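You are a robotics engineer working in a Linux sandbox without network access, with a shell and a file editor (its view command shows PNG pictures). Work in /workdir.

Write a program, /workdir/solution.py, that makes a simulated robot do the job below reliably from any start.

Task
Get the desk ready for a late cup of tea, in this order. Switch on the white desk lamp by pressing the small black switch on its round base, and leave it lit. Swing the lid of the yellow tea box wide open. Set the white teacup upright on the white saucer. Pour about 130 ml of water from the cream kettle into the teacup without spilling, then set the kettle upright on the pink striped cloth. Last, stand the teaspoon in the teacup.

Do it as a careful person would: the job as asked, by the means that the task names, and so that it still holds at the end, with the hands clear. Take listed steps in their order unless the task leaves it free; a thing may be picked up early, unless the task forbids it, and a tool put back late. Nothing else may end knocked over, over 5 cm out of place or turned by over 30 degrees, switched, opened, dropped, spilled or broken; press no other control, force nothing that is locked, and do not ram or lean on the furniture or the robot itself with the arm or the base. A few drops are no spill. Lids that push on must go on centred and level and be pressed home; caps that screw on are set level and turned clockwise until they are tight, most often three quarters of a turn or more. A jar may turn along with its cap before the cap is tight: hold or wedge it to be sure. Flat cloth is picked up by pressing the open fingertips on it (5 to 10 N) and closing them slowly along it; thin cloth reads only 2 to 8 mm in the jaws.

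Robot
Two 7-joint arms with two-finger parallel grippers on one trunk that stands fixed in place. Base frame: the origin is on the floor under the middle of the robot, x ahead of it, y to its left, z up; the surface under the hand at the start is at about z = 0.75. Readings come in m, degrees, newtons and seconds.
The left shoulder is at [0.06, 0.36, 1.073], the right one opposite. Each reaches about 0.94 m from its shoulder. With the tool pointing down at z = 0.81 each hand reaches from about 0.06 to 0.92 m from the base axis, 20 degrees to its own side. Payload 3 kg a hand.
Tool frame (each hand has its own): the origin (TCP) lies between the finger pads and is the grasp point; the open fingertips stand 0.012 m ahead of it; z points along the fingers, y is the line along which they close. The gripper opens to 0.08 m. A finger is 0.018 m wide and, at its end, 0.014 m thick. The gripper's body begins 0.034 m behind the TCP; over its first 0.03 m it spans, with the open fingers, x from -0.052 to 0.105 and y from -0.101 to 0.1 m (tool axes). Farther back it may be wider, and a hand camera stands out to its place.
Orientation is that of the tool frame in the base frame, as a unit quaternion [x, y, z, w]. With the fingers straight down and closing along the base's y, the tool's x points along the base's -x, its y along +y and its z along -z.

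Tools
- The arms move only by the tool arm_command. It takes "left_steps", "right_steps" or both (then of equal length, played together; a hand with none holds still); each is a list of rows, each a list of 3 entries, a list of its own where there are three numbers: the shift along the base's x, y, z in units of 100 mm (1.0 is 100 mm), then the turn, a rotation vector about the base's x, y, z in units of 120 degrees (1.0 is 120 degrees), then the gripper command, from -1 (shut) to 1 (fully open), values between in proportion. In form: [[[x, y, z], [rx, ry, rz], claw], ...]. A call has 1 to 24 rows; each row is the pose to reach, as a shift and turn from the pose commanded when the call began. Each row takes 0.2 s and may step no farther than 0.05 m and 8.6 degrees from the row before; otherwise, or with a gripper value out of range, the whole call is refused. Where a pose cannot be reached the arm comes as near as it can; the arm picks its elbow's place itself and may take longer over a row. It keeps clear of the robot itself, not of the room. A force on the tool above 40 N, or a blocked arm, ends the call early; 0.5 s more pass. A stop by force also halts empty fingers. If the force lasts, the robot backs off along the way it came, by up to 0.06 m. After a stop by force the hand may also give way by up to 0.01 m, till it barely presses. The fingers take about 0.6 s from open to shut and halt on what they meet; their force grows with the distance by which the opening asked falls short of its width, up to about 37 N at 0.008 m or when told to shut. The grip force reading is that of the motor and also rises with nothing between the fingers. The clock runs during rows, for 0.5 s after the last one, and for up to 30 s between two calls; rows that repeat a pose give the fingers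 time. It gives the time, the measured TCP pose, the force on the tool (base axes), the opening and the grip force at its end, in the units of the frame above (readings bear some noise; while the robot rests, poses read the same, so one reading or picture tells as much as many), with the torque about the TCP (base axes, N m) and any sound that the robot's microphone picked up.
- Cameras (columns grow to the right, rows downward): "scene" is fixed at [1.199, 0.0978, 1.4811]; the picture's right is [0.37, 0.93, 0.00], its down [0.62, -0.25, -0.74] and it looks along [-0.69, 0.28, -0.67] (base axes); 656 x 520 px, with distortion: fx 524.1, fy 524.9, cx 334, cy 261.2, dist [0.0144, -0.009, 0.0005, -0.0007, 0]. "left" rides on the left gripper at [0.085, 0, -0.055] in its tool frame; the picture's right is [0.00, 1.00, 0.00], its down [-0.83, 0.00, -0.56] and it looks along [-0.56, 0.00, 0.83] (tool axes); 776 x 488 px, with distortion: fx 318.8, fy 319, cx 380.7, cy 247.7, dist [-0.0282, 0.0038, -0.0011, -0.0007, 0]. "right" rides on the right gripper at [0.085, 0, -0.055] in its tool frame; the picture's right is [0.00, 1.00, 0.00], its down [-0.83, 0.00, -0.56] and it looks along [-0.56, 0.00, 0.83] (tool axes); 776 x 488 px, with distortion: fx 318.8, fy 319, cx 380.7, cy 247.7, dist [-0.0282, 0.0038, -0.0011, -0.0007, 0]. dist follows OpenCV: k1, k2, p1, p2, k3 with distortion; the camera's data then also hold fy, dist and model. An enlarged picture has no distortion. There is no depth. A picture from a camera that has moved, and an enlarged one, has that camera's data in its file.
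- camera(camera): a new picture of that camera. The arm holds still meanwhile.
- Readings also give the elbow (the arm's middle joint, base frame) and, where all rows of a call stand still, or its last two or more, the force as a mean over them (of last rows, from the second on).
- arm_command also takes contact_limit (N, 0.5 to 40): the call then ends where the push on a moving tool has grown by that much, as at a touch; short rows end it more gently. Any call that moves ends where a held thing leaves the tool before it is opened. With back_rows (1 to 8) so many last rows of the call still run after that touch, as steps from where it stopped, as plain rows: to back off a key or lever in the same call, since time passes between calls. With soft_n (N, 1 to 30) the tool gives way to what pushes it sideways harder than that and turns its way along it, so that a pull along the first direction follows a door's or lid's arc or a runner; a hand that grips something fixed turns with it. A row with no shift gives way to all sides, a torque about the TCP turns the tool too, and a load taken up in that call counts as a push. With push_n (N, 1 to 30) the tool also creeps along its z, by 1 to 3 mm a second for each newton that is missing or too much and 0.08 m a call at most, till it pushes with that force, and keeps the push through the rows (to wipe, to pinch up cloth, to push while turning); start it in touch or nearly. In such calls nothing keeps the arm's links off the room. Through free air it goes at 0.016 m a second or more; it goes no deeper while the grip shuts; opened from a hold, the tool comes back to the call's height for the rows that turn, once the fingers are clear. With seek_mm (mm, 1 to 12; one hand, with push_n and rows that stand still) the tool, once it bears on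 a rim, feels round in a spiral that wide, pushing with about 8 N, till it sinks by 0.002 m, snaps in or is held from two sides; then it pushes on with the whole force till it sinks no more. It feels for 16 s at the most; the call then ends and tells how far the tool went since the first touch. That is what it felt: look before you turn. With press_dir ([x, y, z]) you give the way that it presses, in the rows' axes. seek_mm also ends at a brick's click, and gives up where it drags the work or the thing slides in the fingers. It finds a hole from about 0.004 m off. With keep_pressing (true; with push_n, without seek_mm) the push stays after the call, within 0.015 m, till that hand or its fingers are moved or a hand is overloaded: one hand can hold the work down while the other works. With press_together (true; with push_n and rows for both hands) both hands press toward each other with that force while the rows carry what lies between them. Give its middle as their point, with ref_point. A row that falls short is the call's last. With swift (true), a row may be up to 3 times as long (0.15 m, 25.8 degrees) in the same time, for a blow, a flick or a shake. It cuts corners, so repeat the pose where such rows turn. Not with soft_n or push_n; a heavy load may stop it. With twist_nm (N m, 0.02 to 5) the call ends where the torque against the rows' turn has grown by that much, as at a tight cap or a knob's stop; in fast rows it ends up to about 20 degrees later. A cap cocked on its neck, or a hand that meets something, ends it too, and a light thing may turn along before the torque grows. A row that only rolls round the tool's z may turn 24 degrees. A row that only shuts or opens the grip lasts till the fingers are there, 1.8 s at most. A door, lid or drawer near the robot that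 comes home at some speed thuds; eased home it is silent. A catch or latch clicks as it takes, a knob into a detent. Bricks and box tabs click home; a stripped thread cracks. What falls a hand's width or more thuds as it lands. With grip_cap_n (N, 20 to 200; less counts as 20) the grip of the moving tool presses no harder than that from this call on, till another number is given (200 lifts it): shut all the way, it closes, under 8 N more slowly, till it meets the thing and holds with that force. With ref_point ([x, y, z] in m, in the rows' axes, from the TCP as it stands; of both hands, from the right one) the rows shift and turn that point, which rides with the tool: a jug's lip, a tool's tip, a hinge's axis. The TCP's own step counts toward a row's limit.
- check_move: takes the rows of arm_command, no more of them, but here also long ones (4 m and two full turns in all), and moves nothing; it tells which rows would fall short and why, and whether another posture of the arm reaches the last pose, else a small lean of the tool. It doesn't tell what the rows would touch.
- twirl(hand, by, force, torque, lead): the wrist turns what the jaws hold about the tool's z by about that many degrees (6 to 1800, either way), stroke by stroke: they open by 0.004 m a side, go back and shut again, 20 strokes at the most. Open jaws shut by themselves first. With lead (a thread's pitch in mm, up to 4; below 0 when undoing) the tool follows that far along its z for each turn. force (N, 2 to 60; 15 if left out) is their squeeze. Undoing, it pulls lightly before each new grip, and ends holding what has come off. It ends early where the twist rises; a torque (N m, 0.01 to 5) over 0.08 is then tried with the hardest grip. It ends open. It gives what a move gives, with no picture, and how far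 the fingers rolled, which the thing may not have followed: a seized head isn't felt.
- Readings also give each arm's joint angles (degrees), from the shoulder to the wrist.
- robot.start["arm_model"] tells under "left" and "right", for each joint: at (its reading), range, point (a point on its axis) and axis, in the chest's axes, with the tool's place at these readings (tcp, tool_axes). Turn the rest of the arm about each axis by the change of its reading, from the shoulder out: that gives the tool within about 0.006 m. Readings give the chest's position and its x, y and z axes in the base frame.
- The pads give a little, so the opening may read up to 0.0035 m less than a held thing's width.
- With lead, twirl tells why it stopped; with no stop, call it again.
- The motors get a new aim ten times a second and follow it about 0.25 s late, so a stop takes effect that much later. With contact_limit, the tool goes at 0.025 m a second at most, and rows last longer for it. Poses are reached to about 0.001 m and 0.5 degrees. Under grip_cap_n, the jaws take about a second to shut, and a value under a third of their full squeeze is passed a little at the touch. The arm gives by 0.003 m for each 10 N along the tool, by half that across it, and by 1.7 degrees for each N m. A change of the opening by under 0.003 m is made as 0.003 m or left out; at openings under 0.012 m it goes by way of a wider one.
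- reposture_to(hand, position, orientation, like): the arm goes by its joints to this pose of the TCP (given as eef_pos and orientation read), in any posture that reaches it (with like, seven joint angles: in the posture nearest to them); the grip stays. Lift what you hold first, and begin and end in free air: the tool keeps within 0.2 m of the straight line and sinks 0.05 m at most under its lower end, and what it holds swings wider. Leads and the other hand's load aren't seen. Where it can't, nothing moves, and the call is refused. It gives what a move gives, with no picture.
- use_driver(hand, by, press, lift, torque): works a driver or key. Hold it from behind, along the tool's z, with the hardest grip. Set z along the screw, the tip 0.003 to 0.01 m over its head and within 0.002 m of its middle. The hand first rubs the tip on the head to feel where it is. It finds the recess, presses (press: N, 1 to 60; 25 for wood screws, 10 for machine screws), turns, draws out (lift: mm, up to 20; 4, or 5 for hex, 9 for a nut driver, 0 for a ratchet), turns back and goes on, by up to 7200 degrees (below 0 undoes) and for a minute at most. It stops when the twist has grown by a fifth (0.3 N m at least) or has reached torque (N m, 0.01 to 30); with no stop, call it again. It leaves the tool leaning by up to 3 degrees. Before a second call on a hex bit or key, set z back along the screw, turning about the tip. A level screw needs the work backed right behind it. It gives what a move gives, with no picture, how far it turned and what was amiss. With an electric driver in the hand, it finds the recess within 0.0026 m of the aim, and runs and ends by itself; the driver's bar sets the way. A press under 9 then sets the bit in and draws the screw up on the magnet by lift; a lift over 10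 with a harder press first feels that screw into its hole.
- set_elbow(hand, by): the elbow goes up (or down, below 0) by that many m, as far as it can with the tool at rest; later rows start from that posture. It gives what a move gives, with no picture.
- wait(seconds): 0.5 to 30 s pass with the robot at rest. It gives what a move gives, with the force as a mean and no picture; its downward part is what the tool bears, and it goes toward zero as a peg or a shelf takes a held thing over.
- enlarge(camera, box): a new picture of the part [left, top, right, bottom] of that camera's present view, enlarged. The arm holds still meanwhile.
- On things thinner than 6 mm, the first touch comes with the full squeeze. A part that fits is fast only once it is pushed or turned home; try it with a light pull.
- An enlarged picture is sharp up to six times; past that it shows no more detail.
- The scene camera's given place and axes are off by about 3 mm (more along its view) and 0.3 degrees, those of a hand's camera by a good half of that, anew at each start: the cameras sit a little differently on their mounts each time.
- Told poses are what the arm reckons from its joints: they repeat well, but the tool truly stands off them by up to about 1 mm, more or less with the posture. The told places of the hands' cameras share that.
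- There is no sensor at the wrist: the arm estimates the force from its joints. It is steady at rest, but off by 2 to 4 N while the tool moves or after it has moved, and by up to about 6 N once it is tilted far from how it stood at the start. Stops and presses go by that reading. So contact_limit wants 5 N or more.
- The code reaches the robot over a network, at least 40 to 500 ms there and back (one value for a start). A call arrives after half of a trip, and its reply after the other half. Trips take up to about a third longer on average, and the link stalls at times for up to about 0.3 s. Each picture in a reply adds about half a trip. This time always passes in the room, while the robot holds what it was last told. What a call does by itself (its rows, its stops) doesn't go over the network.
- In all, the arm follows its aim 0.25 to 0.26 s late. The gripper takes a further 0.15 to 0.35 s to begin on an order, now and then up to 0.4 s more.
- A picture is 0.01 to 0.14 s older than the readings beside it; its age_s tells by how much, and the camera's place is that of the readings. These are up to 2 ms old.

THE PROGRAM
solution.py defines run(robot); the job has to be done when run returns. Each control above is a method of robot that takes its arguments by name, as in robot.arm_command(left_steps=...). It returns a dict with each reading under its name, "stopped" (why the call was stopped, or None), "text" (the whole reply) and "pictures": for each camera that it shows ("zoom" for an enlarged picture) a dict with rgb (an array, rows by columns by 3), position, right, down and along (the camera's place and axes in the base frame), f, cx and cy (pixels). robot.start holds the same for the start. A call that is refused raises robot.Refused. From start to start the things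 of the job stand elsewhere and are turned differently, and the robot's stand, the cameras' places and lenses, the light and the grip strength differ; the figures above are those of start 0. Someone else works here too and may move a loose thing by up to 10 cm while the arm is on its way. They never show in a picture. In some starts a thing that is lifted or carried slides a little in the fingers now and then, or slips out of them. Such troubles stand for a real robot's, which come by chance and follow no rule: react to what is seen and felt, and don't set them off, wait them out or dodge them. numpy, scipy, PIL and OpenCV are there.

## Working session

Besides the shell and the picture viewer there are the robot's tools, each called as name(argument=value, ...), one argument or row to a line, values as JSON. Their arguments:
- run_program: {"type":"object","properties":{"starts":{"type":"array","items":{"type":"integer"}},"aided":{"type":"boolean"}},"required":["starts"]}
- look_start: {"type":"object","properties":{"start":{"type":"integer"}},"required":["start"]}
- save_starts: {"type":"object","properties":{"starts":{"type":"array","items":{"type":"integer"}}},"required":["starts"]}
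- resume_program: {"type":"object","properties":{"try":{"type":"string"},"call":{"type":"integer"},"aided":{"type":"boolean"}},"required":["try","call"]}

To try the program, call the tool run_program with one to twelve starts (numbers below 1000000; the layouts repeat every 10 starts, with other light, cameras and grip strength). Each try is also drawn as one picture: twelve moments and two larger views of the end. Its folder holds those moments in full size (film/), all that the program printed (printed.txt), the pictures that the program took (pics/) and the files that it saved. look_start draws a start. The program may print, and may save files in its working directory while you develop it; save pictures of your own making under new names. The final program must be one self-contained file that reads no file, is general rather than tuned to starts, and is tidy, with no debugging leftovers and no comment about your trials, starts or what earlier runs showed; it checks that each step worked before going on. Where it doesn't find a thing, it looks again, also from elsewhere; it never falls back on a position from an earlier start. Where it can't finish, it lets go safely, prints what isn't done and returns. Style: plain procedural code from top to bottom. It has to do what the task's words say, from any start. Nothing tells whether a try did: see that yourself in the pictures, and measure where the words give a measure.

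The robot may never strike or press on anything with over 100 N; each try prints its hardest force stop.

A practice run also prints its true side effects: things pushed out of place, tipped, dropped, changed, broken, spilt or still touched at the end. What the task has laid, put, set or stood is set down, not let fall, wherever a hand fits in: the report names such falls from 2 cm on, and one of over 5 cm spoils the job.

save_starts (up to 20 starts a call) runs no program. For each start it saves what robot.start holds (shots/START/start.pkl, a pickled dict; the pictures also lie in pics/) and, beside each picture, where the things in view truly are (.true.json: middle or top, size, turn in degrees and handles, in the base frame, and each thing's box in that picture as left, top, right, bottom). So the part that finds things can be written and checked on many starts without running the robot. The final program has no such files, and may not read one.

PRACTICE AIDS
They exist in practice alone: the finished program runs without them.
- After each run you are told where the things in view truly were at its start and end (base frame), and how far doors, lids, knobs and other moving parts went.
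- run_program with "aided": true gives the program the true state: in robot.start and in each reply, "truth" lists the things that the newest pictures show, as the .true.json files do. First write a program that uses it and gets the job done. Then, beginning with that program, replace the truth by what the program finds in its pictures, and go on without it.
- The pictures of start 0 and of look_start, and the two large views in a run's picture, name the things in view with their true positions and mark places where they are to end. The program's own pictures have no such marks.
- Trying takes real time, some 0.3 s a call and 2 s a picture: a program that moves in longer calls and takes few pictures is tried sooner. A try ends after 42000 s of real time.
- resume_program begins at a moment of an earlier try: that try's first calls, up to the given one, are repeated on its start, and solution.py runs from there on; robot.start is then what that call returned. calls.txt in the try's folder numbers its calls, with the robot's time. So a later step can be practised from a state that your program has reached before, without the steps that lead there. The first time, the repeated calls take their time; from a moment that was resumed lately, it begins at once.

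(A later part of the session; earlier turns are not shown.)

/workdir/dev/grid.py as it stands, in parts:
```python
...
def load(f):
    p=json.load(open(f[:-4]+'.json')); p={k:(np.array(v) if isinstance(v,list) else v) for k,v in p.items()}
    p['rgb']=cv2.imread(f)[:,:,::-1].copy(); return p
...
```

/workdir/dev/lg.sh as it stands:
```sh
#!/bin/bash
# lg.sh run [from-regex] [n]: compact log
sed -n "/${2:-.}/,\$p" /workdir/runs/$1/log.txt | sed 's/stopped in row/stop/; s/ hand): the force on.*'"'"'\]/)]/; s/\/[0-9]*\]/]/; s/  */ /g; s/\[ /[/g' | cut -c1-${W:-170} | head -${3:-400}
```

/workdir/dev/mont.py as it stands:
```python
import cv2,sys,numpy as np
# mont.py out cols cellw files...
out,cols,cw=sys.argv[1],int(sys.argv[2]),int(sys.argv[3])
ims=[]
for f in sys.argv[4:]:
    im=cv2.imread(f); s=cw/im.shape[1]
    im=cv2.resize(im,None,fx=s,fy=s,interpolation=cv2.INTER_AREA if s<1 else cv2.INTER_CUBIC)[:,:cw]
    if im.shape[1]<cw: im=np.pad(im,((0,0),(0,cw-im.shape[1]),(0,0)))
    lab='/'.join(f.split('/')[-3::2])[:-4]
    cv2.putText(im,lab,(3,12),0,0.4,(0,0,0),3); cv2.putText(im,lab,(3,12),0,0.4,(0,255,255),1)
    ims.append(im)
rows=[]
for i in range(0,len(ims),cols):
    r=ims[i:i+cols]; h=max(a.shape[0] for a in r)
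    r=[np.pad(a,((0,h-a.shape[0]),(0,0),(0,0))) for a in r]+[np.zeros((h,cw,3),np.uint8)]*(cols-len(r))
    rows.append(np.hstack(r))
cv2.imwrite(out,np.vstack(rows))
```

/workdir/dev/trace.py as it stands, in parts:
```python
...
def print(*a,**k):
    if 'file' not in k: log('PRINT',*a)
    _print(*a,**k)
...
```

run_program(
  starts=[70,71,72,73,74,75,76,77,78,79],
  aided=true,
)

```text
start 70: the program ran to its end; ended at 244 s after 113 calls; force stops 0; side effects: none; picture: runs/044_start70/film.png
truly, at the start (base frame, m): desk lamp switch middle [0.749, 0.585, 0.772], slid to -0.0 (shut 0.0, open 0.002); tea box lid middle [0.544, 0.445, 0.8], turned to -0.0 degrees (shut 0.0, open 115.0); teacup middle [0.436, 0.391, 0.781], turned 140.0 degrees; saucer middle [0.608, 0.269, 0.76], turned -45.0 degrees; kettle middle [0.373, 0.168, 0.848], turned 121.0 degrees; dish cloth middle [0.643, 0.007, 0.753], its own corners [[0.535, 0.008, 0.751], [0.539, 0.002, 0.753], [0.542, 0.006, 0.754], [0.543, 0.011, 0.756]], 27% lying open; teaspoon middle [0.779, 0.176, 0.757], turned 59.0 degrees; kettle lid middle [0.387, 0.143, 0.949], turned to -0.0 degrees (shut 0.0, open 82.0); scale power key middle [0.808, 0.095, 0.766], slid to -0.0 (shut 0.0, open 0.002); scale tare key middle [0.875, 0.005, 0.766], slid to -0.0 (shut 0.0, open 0.002); tea box middle [0.544, 0.445, 0.774], turned -45.0 degrees; kettle switch middle [0.444, 0.238, 0.772], turned to -0.0 degrees (shut 0.0, open 14.0); desk scale middle [0.902, 0.096, 0.759], turned -53.0 degrees
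truly, at the end (base frame, m): desk lamp switch middle [0.749, 0.585, 0.772], slid to -0.0 (shut 0.0, open 0.002); tea box lid middle [0.544, 0.445, 0.8], turned to -0.0 degrees (shut 0.0, open 115.0); teacup middle [0.601, 0.274, 0.787], turned 139.0 degrees; saucer middle [0.608, 0.269, 0.76], turned -45.0 degrees; kettle middle [0.373, 0.168, 0.848], turned 121.0 degrees; dish cloth middle [0.643, 0.007, 0.753], its own corners [[0.535, 0.008, 0.751], [0.539, 0.002, 0.753], [0.542, 0.006, 0.754], [0.543, 0.011, 0.756]], 27% lying open; teaspoon middle [0.619, 0.233, 0.813], turned 88.0 degrees
truly, parts that move: desk lamp switch slides from 0 (shut) to 2 (open) mm: -0 at the start, -0 to -0 on the way, -0 at the end; tea box lid turns from 0 (shut) to 115 (open) degrees: -0 at the start, -0 to -0 on the way, -0 at the end; kettle lid turns from 0 (shut) to 82 (open) degrees: -0 at the start, -0 to -0 on the way, -0 at the end; scale power key slides from 0 (shut) to 2 (open) mm: -0 at the start, -0 to -0 on the way, -0 at the end; scale tare key slides from 0 (shut) to 2 (open) mm: -0 at the start, -0 to -0 on the way, -0 at the end; kettle switch turns from 0 (shut) to 14 (open) degrees: -0 at the start, -0 to -0 on the way, -0 at the end; left desk drawer slides from 0 (shut) to 320 (open) mm: 0 at the start, 0 to 0 on the way, 0 at the end
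The desk is ready; the cup holds about 0 ml.

start 71: the program ran to its end; ended at 463 s after 240 calls; force stops 0; side effects: none; picture: runs/044_start71/film.png
truly, at the start (base frame, m): desk lamp switch middle [0.893, -0.216, 0.772], slid to -0.0 (shut 0.0, open 0.002); tea box lid middle [0.649, -0.17, 0.8], turned to -0.0 degrees (shut 0.0, open 115.0); teacup middle [0.412, -0.163, 0.781], turned -86.0 degrees; saucer middle [0.57, -0.34, 0.76], turned -90.0 degrees; kettle middle [0.359, -0.367, 0.848], turned 177.0 degrees; dish cloth middle [0.41, -0.55, 0.753], its own corners [[0.334, -0.473, 0.751], [0.333, -0.48, 0.753], [0.337, -0.479, 0.754], [0.341, -0.476, 0.756]], 27% lying open; teaspoon middle [0.616, -0.496, 0.757], turned -8.0 degrees; kettle lid middle [0.387, -0.369, 0.949], turned to -0.0 degrees (shut 0.0, open 82.0); kettle switch middle [0.34, -0.27, 0.772], turned to -0.0 degrees (shut 0.0, open 14.0); tea box middle [0.65, -0.17, 0.774], turned -90.0 degrees
truly, at the end (base frame, m): desk lamp switch middle [0.893, -0.216, 0.772], slid to -0.0 (shut 0.0, open 0.002); tea box lid middle [0.698, -0.17, 0.829], turned to 111.4 degrees (shut 0.0, open 115.0); teacup middle [0.573, -0.352, 0.787], turned -83.0 degrees; saucer middle [0.57, -0.34, 0.76], turned -90.0 degrees; kettle middle [0.388, -0.534, 0.852], turned 142.0 degrees; dish cloth middle [0.409, -0.549, 0.752], its own corners [[0.333, -0.473, 0.751], [0.332, -0.48, 0.753], [0.336, -0.479, 0.755], [0.34, -0.476, 0.757]], 27% lying open; teaspoon middle [0.542, -0.322, 0.812], turned -18.0 degrees; kettle lid middle [0.41, -0.552, 0.953], turned to -0.0 degrees (shut 0.0, open 82.0)
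truly, parts that move: desk lamp switch slides from 0 (shut) to 2 (open) mm: -0 at the start, -0 to 2 on the way, -0 at the end; tea box lid turns from 0 (shut) to 115 (open) degrees: -0 at the start, -0 to 111.4 on the way, 111.4 at the end; kettle lid turns from 0 (shut) to 82 (open) degrees: -0 at the start, -0 to -0 on the way, -0 at the end; kettle switch turns from 0 (shut) to 14 (open) degrees: -0 at the start, -0 to -0 on the way, 0 at the end; scale power key slides from 0 (shut) to 2 (open) mm: -0 at the start, -0 to -0 on the way, -0 at the end; scale tare key slides from 0 (shut) to 2 (open) mm: -0 at the start, -0 to -0 on the way, -0 at the end
The desk is ready; the cup holds about 127 ml.

start 72: the program ran to its end; ended at 454 s after 226 calls; force stops 0; side effects: none; picture: runs/044_start72/film.png
truly, at the start (base frame, m): desk lamp switch middle [0.893, -0.166, 0.772], slid to -0.0 (shut 0.0, open 0.002); tea box lid middle [0.649, -0.12, 0.8], turned to -0.0 degrees (shut 0.0, open 115.0); teacup middle [0.485, -0.103, 0.781], turned 21.0 degrees; saucer middle [0.57, -0.29, 0.76], turned -90.0 degrees; kettle middle [0.391, -0.29, 0.848], turned 0.0 degrees; dish cloth middle [0.41, -0.5, 0.753], its own corners [[0.334, -0.423, 0.751], [0.333, -0.43, 0.753], [0.337, -0.429, 0.754], [0.341, -0.426, 0.756]], 27% lying open; teaspoon middle [0.6, -0.44, 0.757], turned 90.0 degrees; kettle lid middle [0.363, -0.289, 0.949], turned to -0.0 degrees (shut 0.0, open 82.0); kettle switch middle [0.415, -0.387, 0.772], turned to -0.0 degrees (shut 0.0, open 14.0); tea box middle [0.65, -0.12, 0.774], turned -90.0 degrees; desk lamp middle [0.89, -0.081, 0.978], turned -145.0 degrees; scale power key middle [0.588, -0.554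, 0.766], slid to -0.0 (shut 0.0, open 0.002); game console middle [0.74, -0.31, 0.767], turned -90.0 degrees
truly, at the end (base frame, m): desk lamp switch middle [0.893, -0.166, 0.772], slid to -0.0 (shut 0.0, open 0.002); tea box lid middle [0.7, -0.12, 0.83], turned to 107.2 degrees (shut 0.0, open 115.0); teacup middle [0.582, -0.286, 0.787], turned 19.0 degrees; saucer middle [0.57, -0.29, 0.76], turned -90.0 degrees; kettle middle [0.407, -0.536, 0.852], turned -107.0 degrees; dish cloth middle [0.409, -0.504, 0.752], its own corners [[0.334, -0.426, 0.751], [0.333, -0.433, 0.753], [0.337, -0.432, 0.754], [0.341, -0.43, 0.757]], 27% lying open; teaspoon middle [0.557, -0.321, 0.811], turned 78.0 degrees; kettle lid middle [0.416, -0.511, 0.953], turned to -0.0 degrees (shut 0.0, open 82.0)
truly, parts that move: desk lamp switch slides from 0 (shut) to 2 (open) mm: -0 at the start, -0 to 1.6 on the way, -0 at the end; tea box lid turns from 0 (shut) to 115 (open) degrees: -0 at the start, -0 to 107.2 on the way, 107.2 at the end; kettle lid turns from 0 (shut) to 82 (open) degrees: -0 at the start, -0 to -0 on the way, -0 at the end; kettle switch turns from 0 (shut) to 14 (open) degrees: -0 at the start, -0 to -0 on the way, 0 at the end; scale power key slides from 0 (shut) to 2 (open) mm: -0 at the start, -0 to -0 on the way, -0 at the end; scale tare key slides from 0 (shut) to 2 (open) mm: -0 at the start, -0 to -0 on the way, -0 at the end
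The desk is ready; the cup holds about 136 ml.

start 73: the program ran to its end; ended at 610 s after 316 calls; force stops 0; side effects: none; picture: runs/044_start73/film.png
truly, at the start (base frame, m): desk lamp switch middle [0.943, -0.216, 0.772], slid to -0.0 (shut 0.0, open 0.002); tea box lid middle [0.699, -0.17, 0.8], turned to -0.0 degrees (shut 0.0, open 115.0); teacup middle [0.333, -0.147, 0.781], turned 69.0 degrees; saucer middle [0.62, -0.34, 0.76], turned -90.0 degrees; kettle middle [0.441, -0.34, 0.848], turned 0.0 degrees; dish cloth middle [0.46, -0.55, 0.753], its own corners [[0.384, -0.473, 0.751], [0.383, -0.48, 0.753], [0.387, -0.479, 0.754], [0.391, -0.476, 0.756]], 27% lying open; teaspoon middle [0.618, -0.494, 0.757], turned 32.0 degrees; kettle lid middle [0.413, -0.339, 0.949], turned to -0.0 degrees (shut 0.0, open 82.0); kettle switch middle [0.465, -0.437, 0.772], turned to -0.0 degrees (shut 0.0, open 14.0)
truly, at the end (base frame, m): desk lamp switch middle [0.943, -0.216, 0.772], slid to -0.0 (shut 0.0, open 0.002); tea box lid middle [0.748, -0.17, 0.829], turned to 112.2 degrees (shut 0.0, open 115.0); teacup middle [0.624, -0.331, 0.787], turned 71.0 degrees; saucer middle [0.62, -0.34, 0.76], turned -90.0 degrees; kettle middle [0.431, -0.55, 0.852], turned 177.0 degrees; dish cloth middle [0.456, -0.549, 0.752], its own corners [[0.382, -0.47, 0.751], [0.381, -0.477, 0.753], [0.385, -0.476, 0.755], [0.389, -0.473, 0.757]], 26% lying open; teaspoon middle [0.638, -0.369, 0.81], turned 122.0 degrees; kettle lid middle [0.459, -0.552, 0.953], turned to -0.0 degrees (shut 0.0, open 82.0)
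truly, parts that move: desk lamp switch slides from 0 (shut) to 2 (open) mm: -0 at the start, -0 to 1.7 on the way, -0 at the end; tea box lid turns from 0 (shut) to 115 (open) degrees: -0 at the start, -0 to 112.2 on the way, 112.2 at the end; kettle lid turns from 0 (shut) to 82 (open) degrees: -0 at the start, -0 to -0 on the way, -0 at the end; kettle switch turns from 0 (shut) to 14 (open) degrees: -0 at the start, -0 to -0 on the way, 0 at the end; left desk drawer slides from 0 (shut) to 320 (open) mm: 0 at the start, 0 to 0 on the way, 0 at the end; scale power key slides from 0 (shut) to 2 (open) mm: -0 at the start, -0 to -0 on the way, -0 at the end; scale tare key slides from 0 (shut) to 2 (open) mm: -0 at the start, -0 to -0 on the way, -0 at the end
Trouble while trying to stand the spoon in the cup: the right hand did not get where it should (stopped in row 5 (right hand): the held thing left the tool; the commanded pose is now the measured one).
The desk is ready; the cup holds about 135 ml.

start 74: the program ran to its end; ended at 464 s after 237 calls; force stops 0; side effects: none; picture: runs/044_start74/film.png
truly, at the start (base frame, m): desk lamp switch middle [0.893, -0.166, 0.772], slid to -0.0 (shut 0.0, open 0.002); tea box lid middle [0.649, -0.12, 0.8], turned to -0.0 degrees (shut 0.0, open 115.0); teacup middle [0.362, -0.096, 0.781], turned -161.0 degrees; saucer middle [0.57, -0.29, 0.76], turned -90.0 degrees; kettle middle [0.345, -0.289, 0.848], turned 21.0 degrees; dish cloth middle [0.41, -0.5, 0.753], its own corners [[0.334, -0.423, 0.751], [0.333, -0.43, 0.753], [0.337, -0.429, 0.754], [0.341, -0.426, 0.756]], 27% lying open; teaspoon middle [0.615, -0.468, 0.757], turned 6.0 degrees; kettle lid middle [0.319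, -0.298, 0.949], turned to -0.0 degrees (shut 0.0, open 82.0); tea box middle [0.65, -0.12, 0.774], turned -90.0 degrees; kettle switch middle [0.402, -0.37, 0.772], turned to -0.0 degrees (shut 0.0, open 14.0); scale power key middle [0.588, -0.554, 0.766], slid to -0.0 (shut 0.0, open 0.002); desk lamp middle [0.89, -0.081, 0.978], turned -145.0 degrees; scale tare key middle [0.573, -0.665, 0.766], slid to -0.0 (shut 0.0, open 0.002); desk scale middle [0.656, -0.62, 0.759], turned -98.0 degrees; game console middle [0.74, -0.31, 0.767], turned -90.0 degrees
truly, at the end (base frame, m): desk lamp switch middle [0.893, -0.166, 0.772], slid to -0.0 (shut 0.0, open 0.002); tea box lid middle [0.697, -0.12, 0.829], turned to 112.6 degrees (shut 0.0, open 115.0); teacup middle [0.564, -0.297, 0.787], turned -121.0 degrees; saucer middle [0.57, -0.29, 0.76], turned -90.0 degrees; kettle middle [0.387, -0.478, 0.852], turned 141.0 degrees; dish cloth middle [0.41, -0.5, 0.752], its own corners [[0.334, -0.424, 0.751], [0.333, -0.43, 0.753], [0.337, -0.43, 0.756], [0.341, -0.427, 0.759]], 27% lying open; teaspoon middle [0.544, -0.266, 0.812], turned -27.0 degrees; kettle lid middle [0.408, -0.497, 0.953], turned to -0.0 degrees (shut 0.0, open 82.0)
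truly, parts that move: desk lamp switch slides from 0 (shut) to 2 (open) mm: -0 at the start, -0 to 2 on the way, -0 at the end; tea box lid turns from 0 (shut) to 115 (open) degrees: -0 at the start, -0 to 112.6 on the way, 112.6 at the end; kettle lid turns from 0 (shut) to 82 (open) degrees: -0 at the start, -0 to -0 on the way, -0 at the end; kettle switch turns from 0 (shut) to 14 (open) degrees: -0 at the start, -0 to -0 on the way, 0 at the end; scale power key slides from 0 (shut) to 2 (open) mm: -0 at the start, -0 to -0 on the way, -0 at the end; scale tare key slides from 0 (shut) to 2 (open) mm: -0 at the start, -0 to -0 on the way, -0 at the end
The desk is ready; the cup holds about 125 ml.

start 75: the program ran to its end; ended at 510 s after 237 calls; force stops 0; side effects: none; picture: runs/044_start75/film.png
truly, at the start (base frame, m): desk lamp switch middle [0.749, 0.585, 0.772], slid to -0.0 (shut 0.0, open 0.002); tea box lid middle [0.544, 0.445, 0.8], turned to -0.0 degrees (shut 0.0, open 115.0); teacup middle [0.319, 0.197, 0.781], turned -134.0 degrees; saucer middle [0.608, 0.269, 0.76], turned -45.0 degrees; kettle middle [0.482, 0.143, 0.848], turned 45.0 degrees; dish cloth middle [0.643, 0.007, 0.753], its own corners [[0.535, 0.008, 0.751], [0.539, 0.003, 0.753], [0.542, 0.006, 0.754], [0.543, 0.011, 0.756]], 27% lying open; teaspoon middle [0.768, 0.191, 0.757], turned 35.0 degrees; kettle lid middle [0.462, 0.123, 0.949], turned to -0.0 degrees (shut 0.0, open 82.0); tea box middle [0.544, 0.446, 0.774], turned -45.0 degrees; kettle switch middle [0.567, 0.091, 0.772], turned to -0.0 degrees (shut 0.0, open 14.0); desk lamp middle [0.686, 0.644, 0.978], turned -100.0 degrees
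truly, at the end (base frame, m): desk lamp switch middle [0.749, 0.585, 0.772], slid to -0.0 (shut 0.0, open 0.002); tea box lid middle [0.579, 0.481, 0.829], turned to 112.0 degrees (shut 0.0, open 115.0); teacup middle [0.601, 0.278, 0.787], turned 136.0 degrees; saucer middle [0.608, 0.269, 0.76], turned -45.0 degrees; kettle middle [0.618, 0.018, 0.852], turned 158.0 degrees; dish cloth middle [0.646, 0.006, 0.752], its own corners [[0.538, 0.006, 0.751], [0.542, 0.001, 0.753], [0.545, 0.004, 0.756], [0.546, 0.009, 0.758]], 27% lying open; teaspoon middle [0.584, 0.251, 0.811], turned 32.0 degrees
truly, parts that move: desk lamp switch slides from 0 (shut) to 2 (open) mm: -0 at the start, -0 to 2 on the way, -0 at the end; tea box lid turns from 0 (shut) to 115 (open) degrees: -0 at the start, -0 to 112 on the way, 112 at the end; kettle lid turns from 0 (shut) to 82 (open) degrees: -0 at the start, -0 to -0 on the way, -0 at the end; kettle switch turns from 0 (shut) to 14 (open) degrees: -0 at the start, -0 to -0 on the way, 0 at the end; left desk drawer slides from 0 (shut) to 320 (open) mm: 0 at the start, 0 to 0 on the way, 0 at the end; scale power key slides from 0 (shut) to 2 (open) mm: -0 at the start, -0 to -0 on the way, -0 at the end; scale tare key slides from 0 (shut) to 2 (open) mm: -0 at the start, -0 to -0 on the way, -0 at the end
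The desk is ready; the cup holds about 124 ml.

start 76: the program ran to its end; ended at 440 s after 222 calls; force stops 0; side effects: scale power was changed; scale power was pressed out of turn; picture: runs/044_start76/film.png
truly, at the start (base frame, m): desk lamp switch middle [0.893, -0.166, 0.772], slid to -0.0 (shut 0.0, open 0.002); tea box lid middle [0.649, -0.12, 0.8], turned to -0.0 degrees (shut 0.0, open 115.0); teacup middle [0.452, -0.094, 0.781], turned -145.0 degrees; saucer middle [0.57, -0.29, 0.76], turned -90.0 degrees; kettle middle [0.391, -0.29, 0.848], turned 0.0 degrees; dish cloth middle [0.41, -0.5, 0.753], its own corners [[0.334, -0.423, 0.751], [0.333, -0.43, 0.753], [0.337, -0.429, 0.754], [0.341, -0.426, 0.756]], 27% lying open; teaspoon middle [0.615, -0.45, 0.757], turned -21.0 degrees; kettle lid middle [0.363, -0.289, 0.949], turned to -0.0 degrees (shut 0.0, open 82.0); kettle switch middle [0.415, -0.387, 0.772], turned to -0.0 degrees (shut 0.0, open 14.0); scale power key middle [0.588, -0.554, 0.766], slid to -0.0 (shut 0.0, open 0.002); scale tare key middle [0.573, -0.665, 0.766], slid to -0.0 (shut 0.0, open 0.002); desk scale middle [0.656, -0.62, 0.759], turned -98.0 degrees; game console middle [0.74, -0.31, 0.767], turned -90.0 degrees; tea box middle [0.65, -0.12, 0.774], turned -90.0 degrees; wallet middle [0.775, -0.45, 0.759], turned -78.0 degrees
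truly, at the end (base frame, m): desk lamp switch middle [0.893, -0.166, 0.772], slid to -0.0 (shut 0.0, open 0.002); tea box lid middle [0.701, -0.12, 0.829], turned to 112.7 degrees (shut 0.0, open 115.0); teacup middle [0.685, -0.615, 0.8], turned 50.0 degrees; saucer middle [0.57, -0.29, 0.76], turned -90.0 degrees; kettle middle [0.392, -0.531, 0.852], turned -128.0 degrees; dish cloth middle [0.411, -0.498, 0.752], its own corners [[0.334, -0.422, 0.751], [0.333, -0.428, 0.753], [0.338, -0.428, 0.754], [0.342, -0.425, 0.757]], 27% lying open; teaspoon middle [0.615, -0.45, 0.757], turned -21.0 degrees; kettle lid middle [0.409, -0.511, 0.953], turned to -0.0 degrees (shut 0.0, open 82.0)
truly, parts that move: desk lamp switch slides from 0 (shut) to 2 (open) mm: -0 at the start, -0 to 1.8 on the way, -0 at the end; tea box lid turns from 0 (shut) to 115 (open) degrees: -0 at the start, -0 to 112.7 on the way, 112.7 at the end; kettle lid turns from 0 (shut) to 82 (open) degrees: -0 at the start, -0 to -0 on the way, -0 at the end; kettle switch turns from 0 (shut) to 14 (open) degrees: -0 at the start, -0 to -0 on the way, 0 at the end; scale power key slides from 0 (shut) to 2 (open) mm: -0 at the start, -0 to 0.5 on the way, -0 at the end; scale tare key slides from 0 (shut) to 2 (open) mm: -0 at the start, -0 to -0 on the way, -0 at the end
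The desk is ready; the cup holds about 120 ml.

start 77: the program ran to its end; ended at 488 s after 244 calls; force stops 0; side effects: none; picture: runs/044_start77/film.png
truly, at the start (base frame, m): desk lamp switch middle [0.893, -0.166, 0.772], slid to -0.0 (shut 0.0, open 0.002); tea box lid middle [0.649, -0.12, 0.8], turned to -0.0 degrees (shut 0.0, open 115.0); teacup middle [0.382, -0.112, 0.781], turned -133.0 degrees; saucer middle [0.593, -0.262, 0.76], turned -180.0 degrees; kettle middle [0.323, -0.332, 0.848], turned 179.0 degrees; dish cloth middle [0.41, -0.5, 0.753], its own corners [[0.334, -0.423, 0.751], [0.333, -0.43, 0.753], [0.337, -0.429, 0.754], [0.341, -0.426, 0.756]], 27% lying open; teaspoon middle [0.568, -0.475, 0.757], turned 168.0 degrees; kettle lid middle [0.351, -0.332, 0.949], turned to -0.0 degrees (shut 0.0, open 82.0); tea box middle [0.65, -0.12, 0.774], turned -90.0 degrees; kettle switch middle [0.3, -0.235, 0.772], turned to -0.0 degrees (shut 0.0, open 14.0); desk lamp middle [0.89, -0.081, 0.978], turned -145.0 degrees; scale power key middle [0.588, -0.554, 0.766], slid to -0.0 (shut 0.0, open 0.002); game console middle [0.74, -0.31, 0.767], turned -90.0 degrees
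truly, at the end (base frame, m): desk lamp switch middle [0.893, -0.166, 0.772], slid to -0.0 (shut 0.0, open 0.002); tea box lid middle [0.698, -0.12, 0.829], turned to 111.9 degrees (shut 0.0, open 115.0); teacup middle [0.592, -0.273, 0.787], turned -88.0 degrees; saucer middle [0.593, -0.262, 0.76], turned -180.0 degrees; kettle middle [0.385, -0.482, 0.852], turned 146.0 degrees; dish cloth middle [0.408, -0.499, 0.752], its own corners [[0.332, -0.423, 0.751], [0.331, -0.43, 0.753], [0.335, -0.429, 0.755], [0.339, -0.427, 0.758]], 26% lying open; teaspoon middle [0.618, -0.28, 0.81], turned 145.0 degrees; kettle lid middle [0.408, -0.499, 0.953], turned to -0.0 degrees (shut 0.0, open 82.0)
truly, parts that move: desk lamp switch slides from 0 (shut) to 2 (open) mm: -0 at the start, -0 to 2 on the way, -0 at the end; tea box lid turns from 0 (shut) to 115 (open) degrees: -0 at the start, -0 to 111.9 on the way, 111.9 at the end; kettle lid turns from 0 (shut) to 82 (open) degrees: -0 at the start, -0 to -0 on the way, -0 at the end; kettle switch turns from 0 (shut) to 14 (open) degrees: -0 at the start, -0 to -0 on the way, 0 at the end; scale power key slides from 0 (shut) to 2 (open) mm: -0 at the start, -0 to -0 on the way, -0 at the end; scale tare key slides from 0 (shut) to 2 (open) mm: -0 at the start, -0 to -0 on the way, -0 at the end
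The desk is ready; the cup holds about 132 ml.

start 78: the program ran to its end; ended at 423 s after 218 calls; force stops 0; side effects: scale power was changed; scale power was pressed out of turn; picture: runs/044_start78/film.png
truly, at the start (base frame, m): desk lamp switch middle [0.893, -0.116, 0.772], slid to -0.0 (shut 0.0, open 0.002); tea box lid middle [0.649, -0.07, 0.8], turned to -0.0 degrees (shut 0.0, open 115.0); teacup middle [0.516, -0.038, 0.781], turned 2.0 degrees; saucer middle [0.57, -0.24, 0.76], turned -90.0 degrees; kettle middle [0.338, -0.106, 0.848], turned 80.0 degrees; dish cloth middle [0.41, -0.45, 0.753], its own corners [[0.334, -0.373, 0.751], [0.333, -0.38, 0.753], [0.337, -0.379, 0.754], [0.341, -0.376, 0.756]], 27% lying open; teaspoon middle [0.604, -0.439, 0.757], turned 170.0 degrees; kettle lid middle [0.333, -0.134, 0.949], turned to -0.0 degrees (shut 0.0, open 82.0); scale power key middle [0.588, -0.504, 0.766], slid to -0.0 (shut 0.0, open 0.002); kettle switch middle [0.438, -0.099, 0.772], turned to -0.0 degrees (shut 0.0, open 14.0); tea box middle [0.65, -0.07, 0.774], turned -90.0 degrees; scale tare key middle [0.573, -0.615, 0.766], slid to -0.0 (shut 0.0, open 0.002); desk scale middle [0.656, -0.57, 0.759], turned -98.0 degrees; wallet middle [0.775, -0.4, 0.759], turned -78.0 degrees; game console middle [0.74, -0.26, 0.767], turned -90.0 degrees
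truly, at the end (base frame, m): desk lamp switch middle [0.893, -0.116, 0.772], slid to -0.0 (shut 0.0, open 0.002); tea box lid middle [0.702, -0.07, 0.83], turned to 104.6 degrees (shut 0.0, open 115.0); teacup middle [0.69, -0.572, 0.8], turned -1.0 degrees; saucer middle [0.57, -0.24, 0.76], turned -90.0 degrees; kettle middle [0.388, -0.433, 0.852], turned 141.0 degrees; dish cloth middle [0.41, -0.45, 0.752], its own corners [[0.333, -0.373, 0.751], [0.333, -0.38, 0.753], [0.337, -0.379, 0.756], [0.341, -0.377, 0.758]], 27% lying open; teaspoon middle [0.604, -0.439, 0.757], turned 170.0 degrees; kettle lid middle [0.41, -0.452, 0.953], turned to -0.0 degrees (shut 0.0, open 82.0)
truly, parts that move: desk lamp switch slides from 0 (shut) to 2 (open) mm: -0 at the start, -0 to 2 on the way, -0 at the end; tea box lid turns from 0 (shut) to 115 (open) degrees: -0 at the start, -0 to 104.6 on the way, 104.6 at the end; kettle lid turns from 0 (shut) to 82 (open) degrees: -0 at the start, -0 to -0 on the way, -0 at the end; scale power key slides from 0 (shut) to 2 (open) mm: -0 at the start, -0 to 0.7 on the way, -0 at the end; kettle switch turns from 0 (shut) to 14 (open) degrees: -0 at the start, -0 to -0 on the way, 0 at the end; scale tare key slides from 0 (shut) to 2 (open) mm: -0 at the start, -0 to -0 on the way, -0 at the end
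The desk is ready; the cup holds about 121 ml.

start 79: the program ran to its end; ended at 531 s after 268 calls; force stops 0; side effects: none; picture: runs/044_start79/film.png
truly, at the start (base frame, m): desk lamp switch middle [0.893, -0.166, 0.772], slid to -0.0 (shut 0.0, open 0.002); tea box lid middle [0.649, -0.12, 0.8], turned to -0.0 degrees (shut 0.0, open 115.0); teacup middle [0.39, -0.129, 0.781], turned -96.0 degrees; saucer middle [0.57, -0.29, 0.76], turned -90.0 degrees; kettle middle [0.391, -0.29, 0.848], turned 0.0 degrees; dish cloth middle [0.41, -0.5, 0.753], its own corners [[0.334, -0.423, 0.751], [0.333, -0.43, 0.753], [0.337, -0.429, 0.754], [0.341, -0.426, 0.756]], 27% lying open; teaspoon middle [0.59, -0.411, 0.757], turned -5.0 degrees; kettle lid middle [0.363, -0.289, 0.949], turned to -0.0 degrees (shut 0.0, open 82.0); kettle switch middle [0.415, -0.387, 0.772], turned to -0.0 degrees (shut 0.0, open 14.0); scale power key middle [0.588, -0.554, 0.766], slid to -0.0 (shut 0.0, open 0.002); tea box middle [0.65, -0.12, 0.774], turned -90.0 degrees; scale tare key middle [0.573, -0.665, 0.766], slid to -0.0 (shut 0.0, open 0.002)
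truly, at the end (base frame, m): desk lamp switch middle [0.893, -0.166, 0.772], slid to -0.0 (shut 0.0, open 0.002); tea box lid middle [0.697, -0.12, 0.829], turned to 112.4 degrees (shut 0.0, open 115.0); teacup middle [0.569, -0.302, 0.787], turned -95.0 degrees; saucer middle [0.57, -0.29, 0.76], turned -90.0 degrees; kettle middle [0.387, -0.525, 0.852], turned -147.0 degrees; dish cloth middle [0.41, -0.501, 0.752], its own corners [[0.337, -0.421, 0.751], [0.336, -0.428, 0.753], [0.34, -0.427, 0.754], [0.344, -0.425, 0.757]], 26% lying open; teaspoon middle [0.566, -0.324, 0.812], turned 71.0 degrees; kettle lid middle [0.411, -0.512, 0.953], turned to -0.0 degrees (shut 0.0, open 82.0)
truly, parts that move: desk lamp switch slides from 0 (shut) to 2 (open) mm: -0 at the start, -0 to 1.8 on the way, -0 at the end; tea box lid turns from 0 (shut) to 115 (open) degrees: -0 at the start, -0 to 112.4 on the way, 112.4 at the end; kettle lid turns from 0 (shut) to 82 (open) degrees: -0 at the start, -0 to -0 on the way, -0 at the end; kettle switch turns from 0 (shut) to 14 (open) degrees: -0 at the start, -0 to -0 on the way, 0 at the end; scale power key slides from 0 (shut) to 2 (open) mm: -0 at the start, -0 to -0 on the way, -0 at the end; scale tare key slides from 0 (shut) to 2 (open) mm: -0 at the start, -0 to -0 on the way, -0 at the end
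Trouble while trying to set the cup on the saucer: no way to carry the cup to the saucer.
The desk is ready; the cup holds about 127 ml.
```

```bash
cd /workdir
for s in 71 72 73 74 75 76 77 78 79; do echo "== $s"; grep -E "POUR [0-9]|FINAL|LEVEL|watcher|SLIPPED|MISS|SEEK" runs/044_start$s/log.txt | cut -c1-330; done
```

```text
== 71
[283/770]   watcher scene dist 1.01 el 52 cup [ 1 -2 -1] scene shift [[6, 4], [6, 5], [13, 0], [11, 2], [8, 0]]
[327/3660]   POUR 0:0.0/0 0:0.0/0 7:53.1/0 8:55.8/0 10:59.1/0 11:61.8/0 13:64.2/0 14:65.4/0 16:66.2/0 17:67.2/0 19:68.5/0 20:69.2/0 22:70.6/0 23:71.2/0 24:72.9/0 26:73.1/0 28:74.1/19 29:75.2/27 30:75.6/55 31:75.6/71 34:75.7/83 35:75.7/95 36:76.0/92 37:76.9/105 38:76.8/114 40:76.8/119 41:76.8/125 44:64.8/127
[456/4091] FINAL ml 140
== 72
[270/803]   watcher left dist 0.30 el 52 cup [1 1 1] scene shift [[-1, -4], [0, -4], [2, -4], [-1, -4]]
[320/3973]   POUR 0:0.0/0 0:0.0/0 3:52.9/0 4:55.5/0 7:60.1/0 8:62.8/0 10:64.8/0 12:66.4/0 14:66.9/0 16:67.5/0 17:69.4/0 19:69.8/0 21:70.4/0 23:71.6/0 24:72.9/0 26:73.7/1 28:74.7/20 30:75.3/30 32:76.0/46 33:76.6/65 36:75.2/92 37:75.5/89 39:75.8/105 40:76.0/107 42:75.5/113 44:75.9/116 45:76.1/118 47:76.6/131 50:64.9/136
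[447/4619] FINAL ml 128
== 73
[267/738]   watcher scene dist 0.92 el 50 cup [ 1  1 -1] scene shift [[-3, -5], [-6, -4], [-8, -4], [-6, -6]]
[310/3547]   POUR 0:0.0/0 0:0.0/0 6:52.6/0 7:56.0/0 9:59.6/0 10:62.1/0 11:64.3/0 12:66.0/0 14:66.6/0 16:67.4/0 17:68.6/0 18:69.4/0 20:70.5/0 21:71.5/0 22:72.6/0 24:73.1/0 26:74.1/0 27:75.5/38 28:75.5/65 29:75.3/82 30:75.3/84 32:75.3/99 33:75.8/97 34:75.7/116 35:75.9/110 36:75.8/109 37:76.5/120 39:76.5/120 40:76.8/144 42:64.3/135
[602/4226] FINAL ml 145
== 74
[288/769]   watcher scene dist 1.06 el 64 cup [  0   0 -13] scene shift [[2, 2], [1, 3], [5, 1], [1, 2]]
[331/3679]   POUR 0:0.0/0 0:0.0/0 6:52.9/0 7:55.5/0 9:59.6/0 11:62.8/0 12:64.6/0 13:65.8/0 15:67.5/0 17:69.0/0 18:69.6/0 19:70.3/0 21:70.8/0 23:72.5/0 24:72.5/0 25:73.9/4 27:75.4/29 29:75.8/50 30:75.8/63 31:75.1/71 34:75.9/85 35:76.1/91 36:76.6/99 38:77.0/106 39:76.9/117 40:76.7/123 43:65.1/125
[457/4232] FINAL ml 138
== 75
[310/814]   watcher scene dist 1.04 el 62 cup [1 2 2] scene shift [[-1, 4], [-2, 4], [-1, 6], [-2, 4]]
[361/3830]   POUR 0:0.0/0 0:0.0/0 8:52.7/0 10:56.0/0 12:59.7/0 14:62.5/0 16:64.2/0 18:65.6/0 20:67.4/0 22:68.2/0 24:69.2/0 25:70.5/0 28:70.5/0 30:71.4/0 31:72.7/0 33:73.7/22 36:74.7/52 38:74.6/74 39:74.6/87 41:74.7/87 42:75.0/101 44:75.8/104 46:75.6/113 47:75.6/121 50:63.6/124
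[503/4258] FINAL ml 128
== 76
[275/757]   watcher left dist 0.30 el 52 cup [ 0 -1 -1] scene shift [[5, 1], [5, -1], [9, -4], [8, -3]]
[311/3398]   POUR 0:0.0/0 0:0.0/0 2:52.7/0 4:56.0/0 6:59.5/0 7:62.0/0 8:64.3/0 10:65.6/0 12:66.5/0 13:67.3/0 14:68.5/0 16:69.3/0 18:70.8/0 19:71.8/0 20:72.7/0 22:73.6/0 24:74.7/18 25:75.5/36 26:75.9/65 28:75.9/88 29:75.5/86 30:75.9/92 32:76.6/107 33:76.9/117 36:64.9/120
[359/3674] FINAL ml 118
[437/4074] LEVEL on scale [113, 119]
== 77
[309/831]   watcher scene dist 1.05 el 61 cup [ 0 -3  0] scene shift [[-3, 8], [-4, 11], [-2, 8], [-2, 11]]
[355/3775]   POUR 0:0.0/0 0:0.0/0 6:52.7/0 8:56.2/0 10:59.0/0 11:61.7/0 12:64.0/0 14:65.9/0 16:66.3/0 17:67.3/0 19:68.5/0 20:69.1/0 22:70.3/0 24:71.2/0 25:72.4/0 26:73.3/0 28:74.0/4 30:75.3/24 31:76.1/39 32:76.0/64 34:76.2/84 36:76.1/98 37:76.1/100 39:75.9/100 40:76.9/107 41:77.1/117 43:77.7/118 44:77.5/134 47:65.5/132
[482/4171] FINAL ml 144
== 78
[247/713]   watcher scene dist 0.94 el 52 cup [ 3 -1  2] scene shift [[-2, -3], [1, -5], [4, -7], [2, -6]]
[291/3589]   POUR 0:0.0/0 0:0.0/0 6:52.9/0 7:55.9/0 9:58.6/0 11:61.7/0 12:63.9/0 13:65.4/0 16:66.3/0 17:67.6/0 18:68.4/0 20:69.5/0 22:70.2/0 24:71.4/0 25:72.4/0 26:72.9/0 29:74.1/10 30:74.8/27 32:75.6/58 33:75.9/79 34:75.1/87 36:75.6/97 37:75.6/100 39:75.6/105 40:76.1/107 41:76.1/122 44:64.6/121
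[343/3830] FINAL ml 119
[420/4196] LEVEL on scale [118, 118]
== 79
[322/885]   watcher left dist 0.30 el 40 cup [ 0  0 -1] scene shift [[6, 6], [5, 7], [10, 7], [10, 7], [6, 6]]
[358/3464]   POUR 0:0.0/0 0:0.0/0 2:52.8/0 3:55.9/0 5:59.0/0 6:62.0/0 7:64.2/0 9:65.1/0 10:66.8/0 12:67.7/0 13:68.8/0 14:69.4/0 16:70.2/0 17:71.4/0 18:71.8/0 20:73.1/0 21:75.0/0 22:76.0/27 24:76.6/37 25:76.6/58 27:76.1/65 28:77.0/68 29:77.8/90 30:77.6/101 31:77.9/110 32:78.0/121 35:66.2/127
[524/4099] FINAL ml 130
```

```bash
cd /workdir && bash dev/lg.sh 044_start73 "STAND THE SPOON" 45 | grep -v zoom | cut -c1-200; echo; bash dev/lg.sh 044_start79 "SET THE CUP" 30 | cut -c1-200; echo; grep -v zoom runs/044_start70/log.txt | tail -22 | cut -c1-170; ls runs/044_start76/pics | tail -14; ls runs/044_start78/pics | tail -14
```

```text
[348] STAND THE SPOON IN THE CUP
[348] plan get at the spoon right ease 0.41 cost 0.56 nudge 0
[395] close spoon [-1 -1 0] m 1.23 s 0.97
[397] close spoon [-1 -1 0] m 1.27 s 0.96
[404] grasp ['stop 24 (right)] F [-0.3 -0.7 1.1] off [1. 0. 4.]
[407] grasped spoon w 0.0066
[422] lower ['stop 8 (right)] F [0. -0.9 1.9] off [-0. -0. 5.]
[426] close spoon [1 -2 1] m 1.06 s 0.97
[433] plan get at the spoon right ease 0.71 cost 0.56 nudge 0
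[443] close spoon [0 -2 0] m 1.09 s 1.00
[445] close spoon [0 -2 0] m 1.14 s 0.99
[452] grasp ['stop 24 (right)] F [-0.3 1.3 -3.3] off [2. -1. 4.]
[455] grasped spoon w 0.0070
[457] plan bring the spoon to the cup right ease 0.70 cost 0.27
[464] move ['stop 5 (right hand): the held thing '] F [-0.2 1.1 -1.8] off [-12. 9. -39.]
[464] PRINT Trouble while trying to stand the spoon in the cup: the right hand did not get where it should (stop 5 (right hand): the held thing left the tool; the command
[467] put_back ['stop 8 (right)] F [0.6 1. 0.6] off [0. 0. 6.]
[468] put_back ['stop 3 (right)] F [0.6 0.8 1.4] off [0. -0. 6.]
[478] STAND THE SPOON IN THE CUP
[478] drag from [0.334, -0.167, 0.757] 123.0
[478] plan get at the spoon left ease 1.00 cost 0.10
[507] close spoon [1 0 1] m 1.25 s 0.99
[514] drag_spoon ['stop 15 (left)] F [-0.4 0.6 0.9] off [0. -1. 12.]
[519] close spoon [1 -2 0] m 1.22 s 0.99
[525] dragged [0.033 0.012 0. ] [0.367, -0.155, 0.757]
[525] plan get at the spoon right ease 0.95 cost 0.59 nudge 0
[548] close spoon [1 -2 0] m 0.98 s 1.00
[551] close spoon [1 -1 1] m 1.02 s 0.98
[558] grasp ['stop 24 (right)] F [-0.3 1.6 -0.3] off [1. -1. 4.]

[122] SET THE CUP ON THE SAUCER
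[122] plan get at the cup left ease 0.75 cost 0.39
[144] close cup [0 0 5] m 1.26 s 1.00
[147] close cup [0 0 5] m 1.00 s 0.84
[152] grasped cup w 0.0045
[154] locate box True [-7 0 179] m 0.55 s 1.17
[154] PRINT Trouble while trying to set the cup on the saucer: no way to carry the cup to the saucer.
[169] locate box False [-7 0 179] m 0.43 s 1.30
[169] SET THE CUP ON THE SAUCER
[169] plan get at the cup left ease 0.39 cost 0.44
[205] close cup [0 0 4] m 1.21 s 1.00
[208] close cup [0 0 4] m 1.06 s 0.89
[213] grasped cup w 0.0048
[215] locate box True [-7 0 179] m 0.56 s 1.18
[215] plan carry the cup to the saucer left ease 0.41 cost 0.30
[231] close saucer [0 1 0] m 1.01 s 0.64
[237] lower ['stop 9 (left)] F [1.9 -0.7 -0.8] off [0. -1. 8.]
[241] close saucer [0 1 0] m 1.00 s 0.64
[241] close cup [0 0 4] m 1.09 s 0.94
[250] locate box False [-7 0 179] m 0.48 s 1.30
[250] POUR THE WATER
[250] plan get at the kettle right ease 0.80 cost 1.06 clear 0.044
[274] close kettle [-3 -1 0] m 1.11 s 1.00
[277] close kettle [-2 -1 1] m 0.99 s 0.66
[279] close kettle [-2 0 0] m 1.00 s 0.55
[284] grasped kettle w 0.0230
[292] locate box False [-7 0 179] m 0.53 s 1.08
[292] plan bring the kettle to the cup right ease 0.83 cost 0.50 clear 0.044
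[313] locate box True [-7 0 179] m 0.55 s 1.09
[322] watcher left dist 0.30 el 40 cup [0 0 -1] scene shift [[6, 6], [5, 7], [10, 7], [10, 7], [6, 6]]

[95/318]   plan carry the cup to the saucer left ease 1.00 cost 0.22
[108/350]   close saucer  [ 1 -1  0] m 0.95 s 0.65
[114/358]       lower ['stopped in row 9 (left hand): the force on the'] F [ 0.8 -2.1  1.1] off [ 0. -0.  8.]
[119/364]   close saucer  [ 1 -1  0] m 0.93 s 0.64
[119/370]   close cup  [ 2  0 -1] m 1.09 s 0.95
[126/385] STAND THE SPOON IN THE CUP
[126/427]   drag from [0.779, 0.176, 0.757] 59.0
[126/427]   plan get at the spoon left ease 1.00 cost 0.07
[147/442]   close spoon  [0 0 0] m 1.08 s 0.98
[155/451]       drag_spoon ['stopped in row 13 (left hand): the force on th'] F [0.2 1.1 2. ] off [ 0.  0. 13.]
[160/461]   close spoon  [1 0 0] m 1.10 s 0.98
[169/508]   dragged [-0.006 -0.034  0.   ] [0.772, 0.141, 0.757]
[169/522]   plan get at the spoon left ease 1.00 cost 1.26 nudge 36
[192/546]   close spoon  [ 0 -1  0] m 1.02 s 0.86
[195/557]   close spoon  [2 0 0] m 1.33 s 0.53
[203/565]       grasp ['stopped in row 24 (left hand): the force on th'] F [0.8 0.4 0.9] off [ 0. -0.  5.]
[206/568]   grasped spoon w 0.0018
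[207/591]   plan bring the spoon to the cup left ease 0.80 cost 0.26
[233/633]   spoon stands True 46
[239/650]    locate spoon  True [ 16 -44   9] m 0.79 s 0.63
[239/650] PRINT The desk is ready; the cup holds about 0 ml.
[239/656] FINAL ml 0
244_scene.json
244_scene.png
245_zoom.json
245_zoom.png
246_right.json
246_right.png
247_zoom.json
247_zoom.png
248_scene.json
248_scene.png
249_zoom.json
249_zoom.png
250_zoom.json
250_zoom.png
241_scene.json
241_scene.png
242_zoom.json
242_zoom.png
243_right.json
243_right.png
244_zoom.json
244_zoom.png
245_scene.json
245_scene.png
246_zoom.json
246_zoom.png
247_zoom.json
247_zoom.png
```

```bash
cd /workdir && python3 dev/mont.py view/a.png 4 380 runs/044_start76/pics/245_zoom.png runs/044_start76/pics/247_zoom.png runs/044_start78/pics/242_zoom.png runs/044_start78/pics/244_zoom.png; python3 - <<'E'
import pickle
D=pickle.load(open('runs/044_start73/dump.pkl','rb'))
for i,d in list(enumerate(D))[-34:-8]:
    t=d['truth']['teaspoon']; a=d['arms']['right']; print(i,d['cam'],d['tag'][:18],t['centre'],t['yaw'],t.get('tilt'),a['holds'],a['pose'][0].round(3),round(a['width'],4))
E
grep -n "" runs/044_start73/calls.txt | sed -n 243,262p | cut -c1-150
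```

```text
57 right survey  [0.618, -0.494, 0.757] 32.0 0 kettle [ 0.507 -0.552  1.038] 0.0228
58 right look_closely kettl [0.618, -0.494, 0.757] 32.0 0 None [ 0.32  -0.616  0.88 ] 0.0458
59 scene survey  [0.618, -0.494, 0.757] 32.0 0 None [ 0.225 -0.604  1.262] 0.0458
60 left survey  [0.618, -0.494, 0.757] 32.0 0 None [ 0.225 -0.604  1.262] 0.0458
61 right survey  [0.618, -0.494, 0.757] 32.0 0 None [ 0.225 -0.604  1.262] 0.0458
62 right look_closely spoon [0.618, -0.494, 0.757] 32.0 0 None [ 0.612 -0.497  0.833] 0.0298
63 right look_closely spoon [0.618, -0.494, 0.757] 32.0 0 None [ 0.602 -0.505  0.785] 0.0298
64 right look_closely spoon [0.329, -0.157, 0.757] 122.0 0 None [ 0.332 -0.164  0.834] 0.0296
65 right look_closely spoon [0.329, -0.157, 0.757] 122.0 0 None [ 0.365 -0.213  0.826] 0.0296
66 right look_closely spoon [0.329, -0.157, 0.757] 122.0 0 None [ 0.35  -0.193  0.784] 0.0296
67 scene survey  [0.328, -0.158, 0.772] 122.0 0 spoon [ 0.346 -0.186  0.781] 0.007
68 left survey  [0.328, -0.158, 0.772] 122.0 0 spoon [ 0.346 -0.186  0.781] 0.007
69 right survey  [0.328, -0.158, 0.772] 122.0 0 spoon [ 0.346 -0.186  0.781] 0.007
70 scene survey  [0.334, -0.167, 0.757] 123.0 5 None [ 0.225 -0.603  1.262] 0.03
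71 left survey  [0.334, -0.167, 0.757] 123.0 5 None [ 0.225 -0.603  1.262] 0.03
72 right survey  [0.334, -0.167, 0.757] 123.0 5 None [ 0.225 -0.603  1.262] 0.03
73 left look_closely spoon [0.334, -0.167, 0.757] 123.0 5 None [ 0.225 -0.603  1.262] 0.03
74 left look_closely spoon [0.367, -0.155, 0.757] 123.0 5 None [ 0.225 -0.603  1.262] 0.03
75 scene survey  [0.367, -0.155, 0.757] 123.0 5 None [ 0.225 -0.603  1.262] 0.03
76 left survey  [0.367, -0.155, 0.757] 123.0 5 None [ 0.225 -0.603  1.262] 0.03
77 right survey  [0.367, -0.155, 0.757] 123.0 5 None [ 0.225 -0.603  1.262] 0.03
78 right look_closely spoon [0.367, -0.155, 0.757] 123.0 5 None [ 0.398 -0.202  0.83 ] 0.03
79 right look_closely spoon [0.367, -0.155, 0.757] 123.0 5 None [ 0.388 -0.187  0.784] 0.03
80 scene survey  [0.367, -0.155, 0.772] 124.0 5 spoon [ 0.385 -0.181  0.781] 0.0068
81 left survey  [0.367, -0.155, 0.772] 124.0 5 spoon [ 0.385 -0.181  0.781] 0.0068
82 right survey  [0.367, -0.155, 0.772] 124.0 5 spoon [ 0.385 -0.181  0.781] 0.0068
243:243 485.8 s enlarge
244:244 486.1 s enlarge
245:245 486.6 s enlarge
246:246 486.9 s enlarge
247:247 487.4 s enlarge
248:248 487.7 s enlarge
249:249 488.2 s enlarge
250:250 488.5 s enlarge
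251:251 491.9 s enlarge
252:252 492.2 s enlarge
253:253 492.7 s enlarge
254:254 493.1 s enlarge
255:255 493.6 s enlarge
256:256 493.9 s enlarge
257:257 494.4 s enlarge
258:258 494.8 s enlarge
259:259 501.2 s arm_command
260:260 503.9 s reposture_to
261:261 506.6 s reposture_to
262:262 506.7 s camera
```

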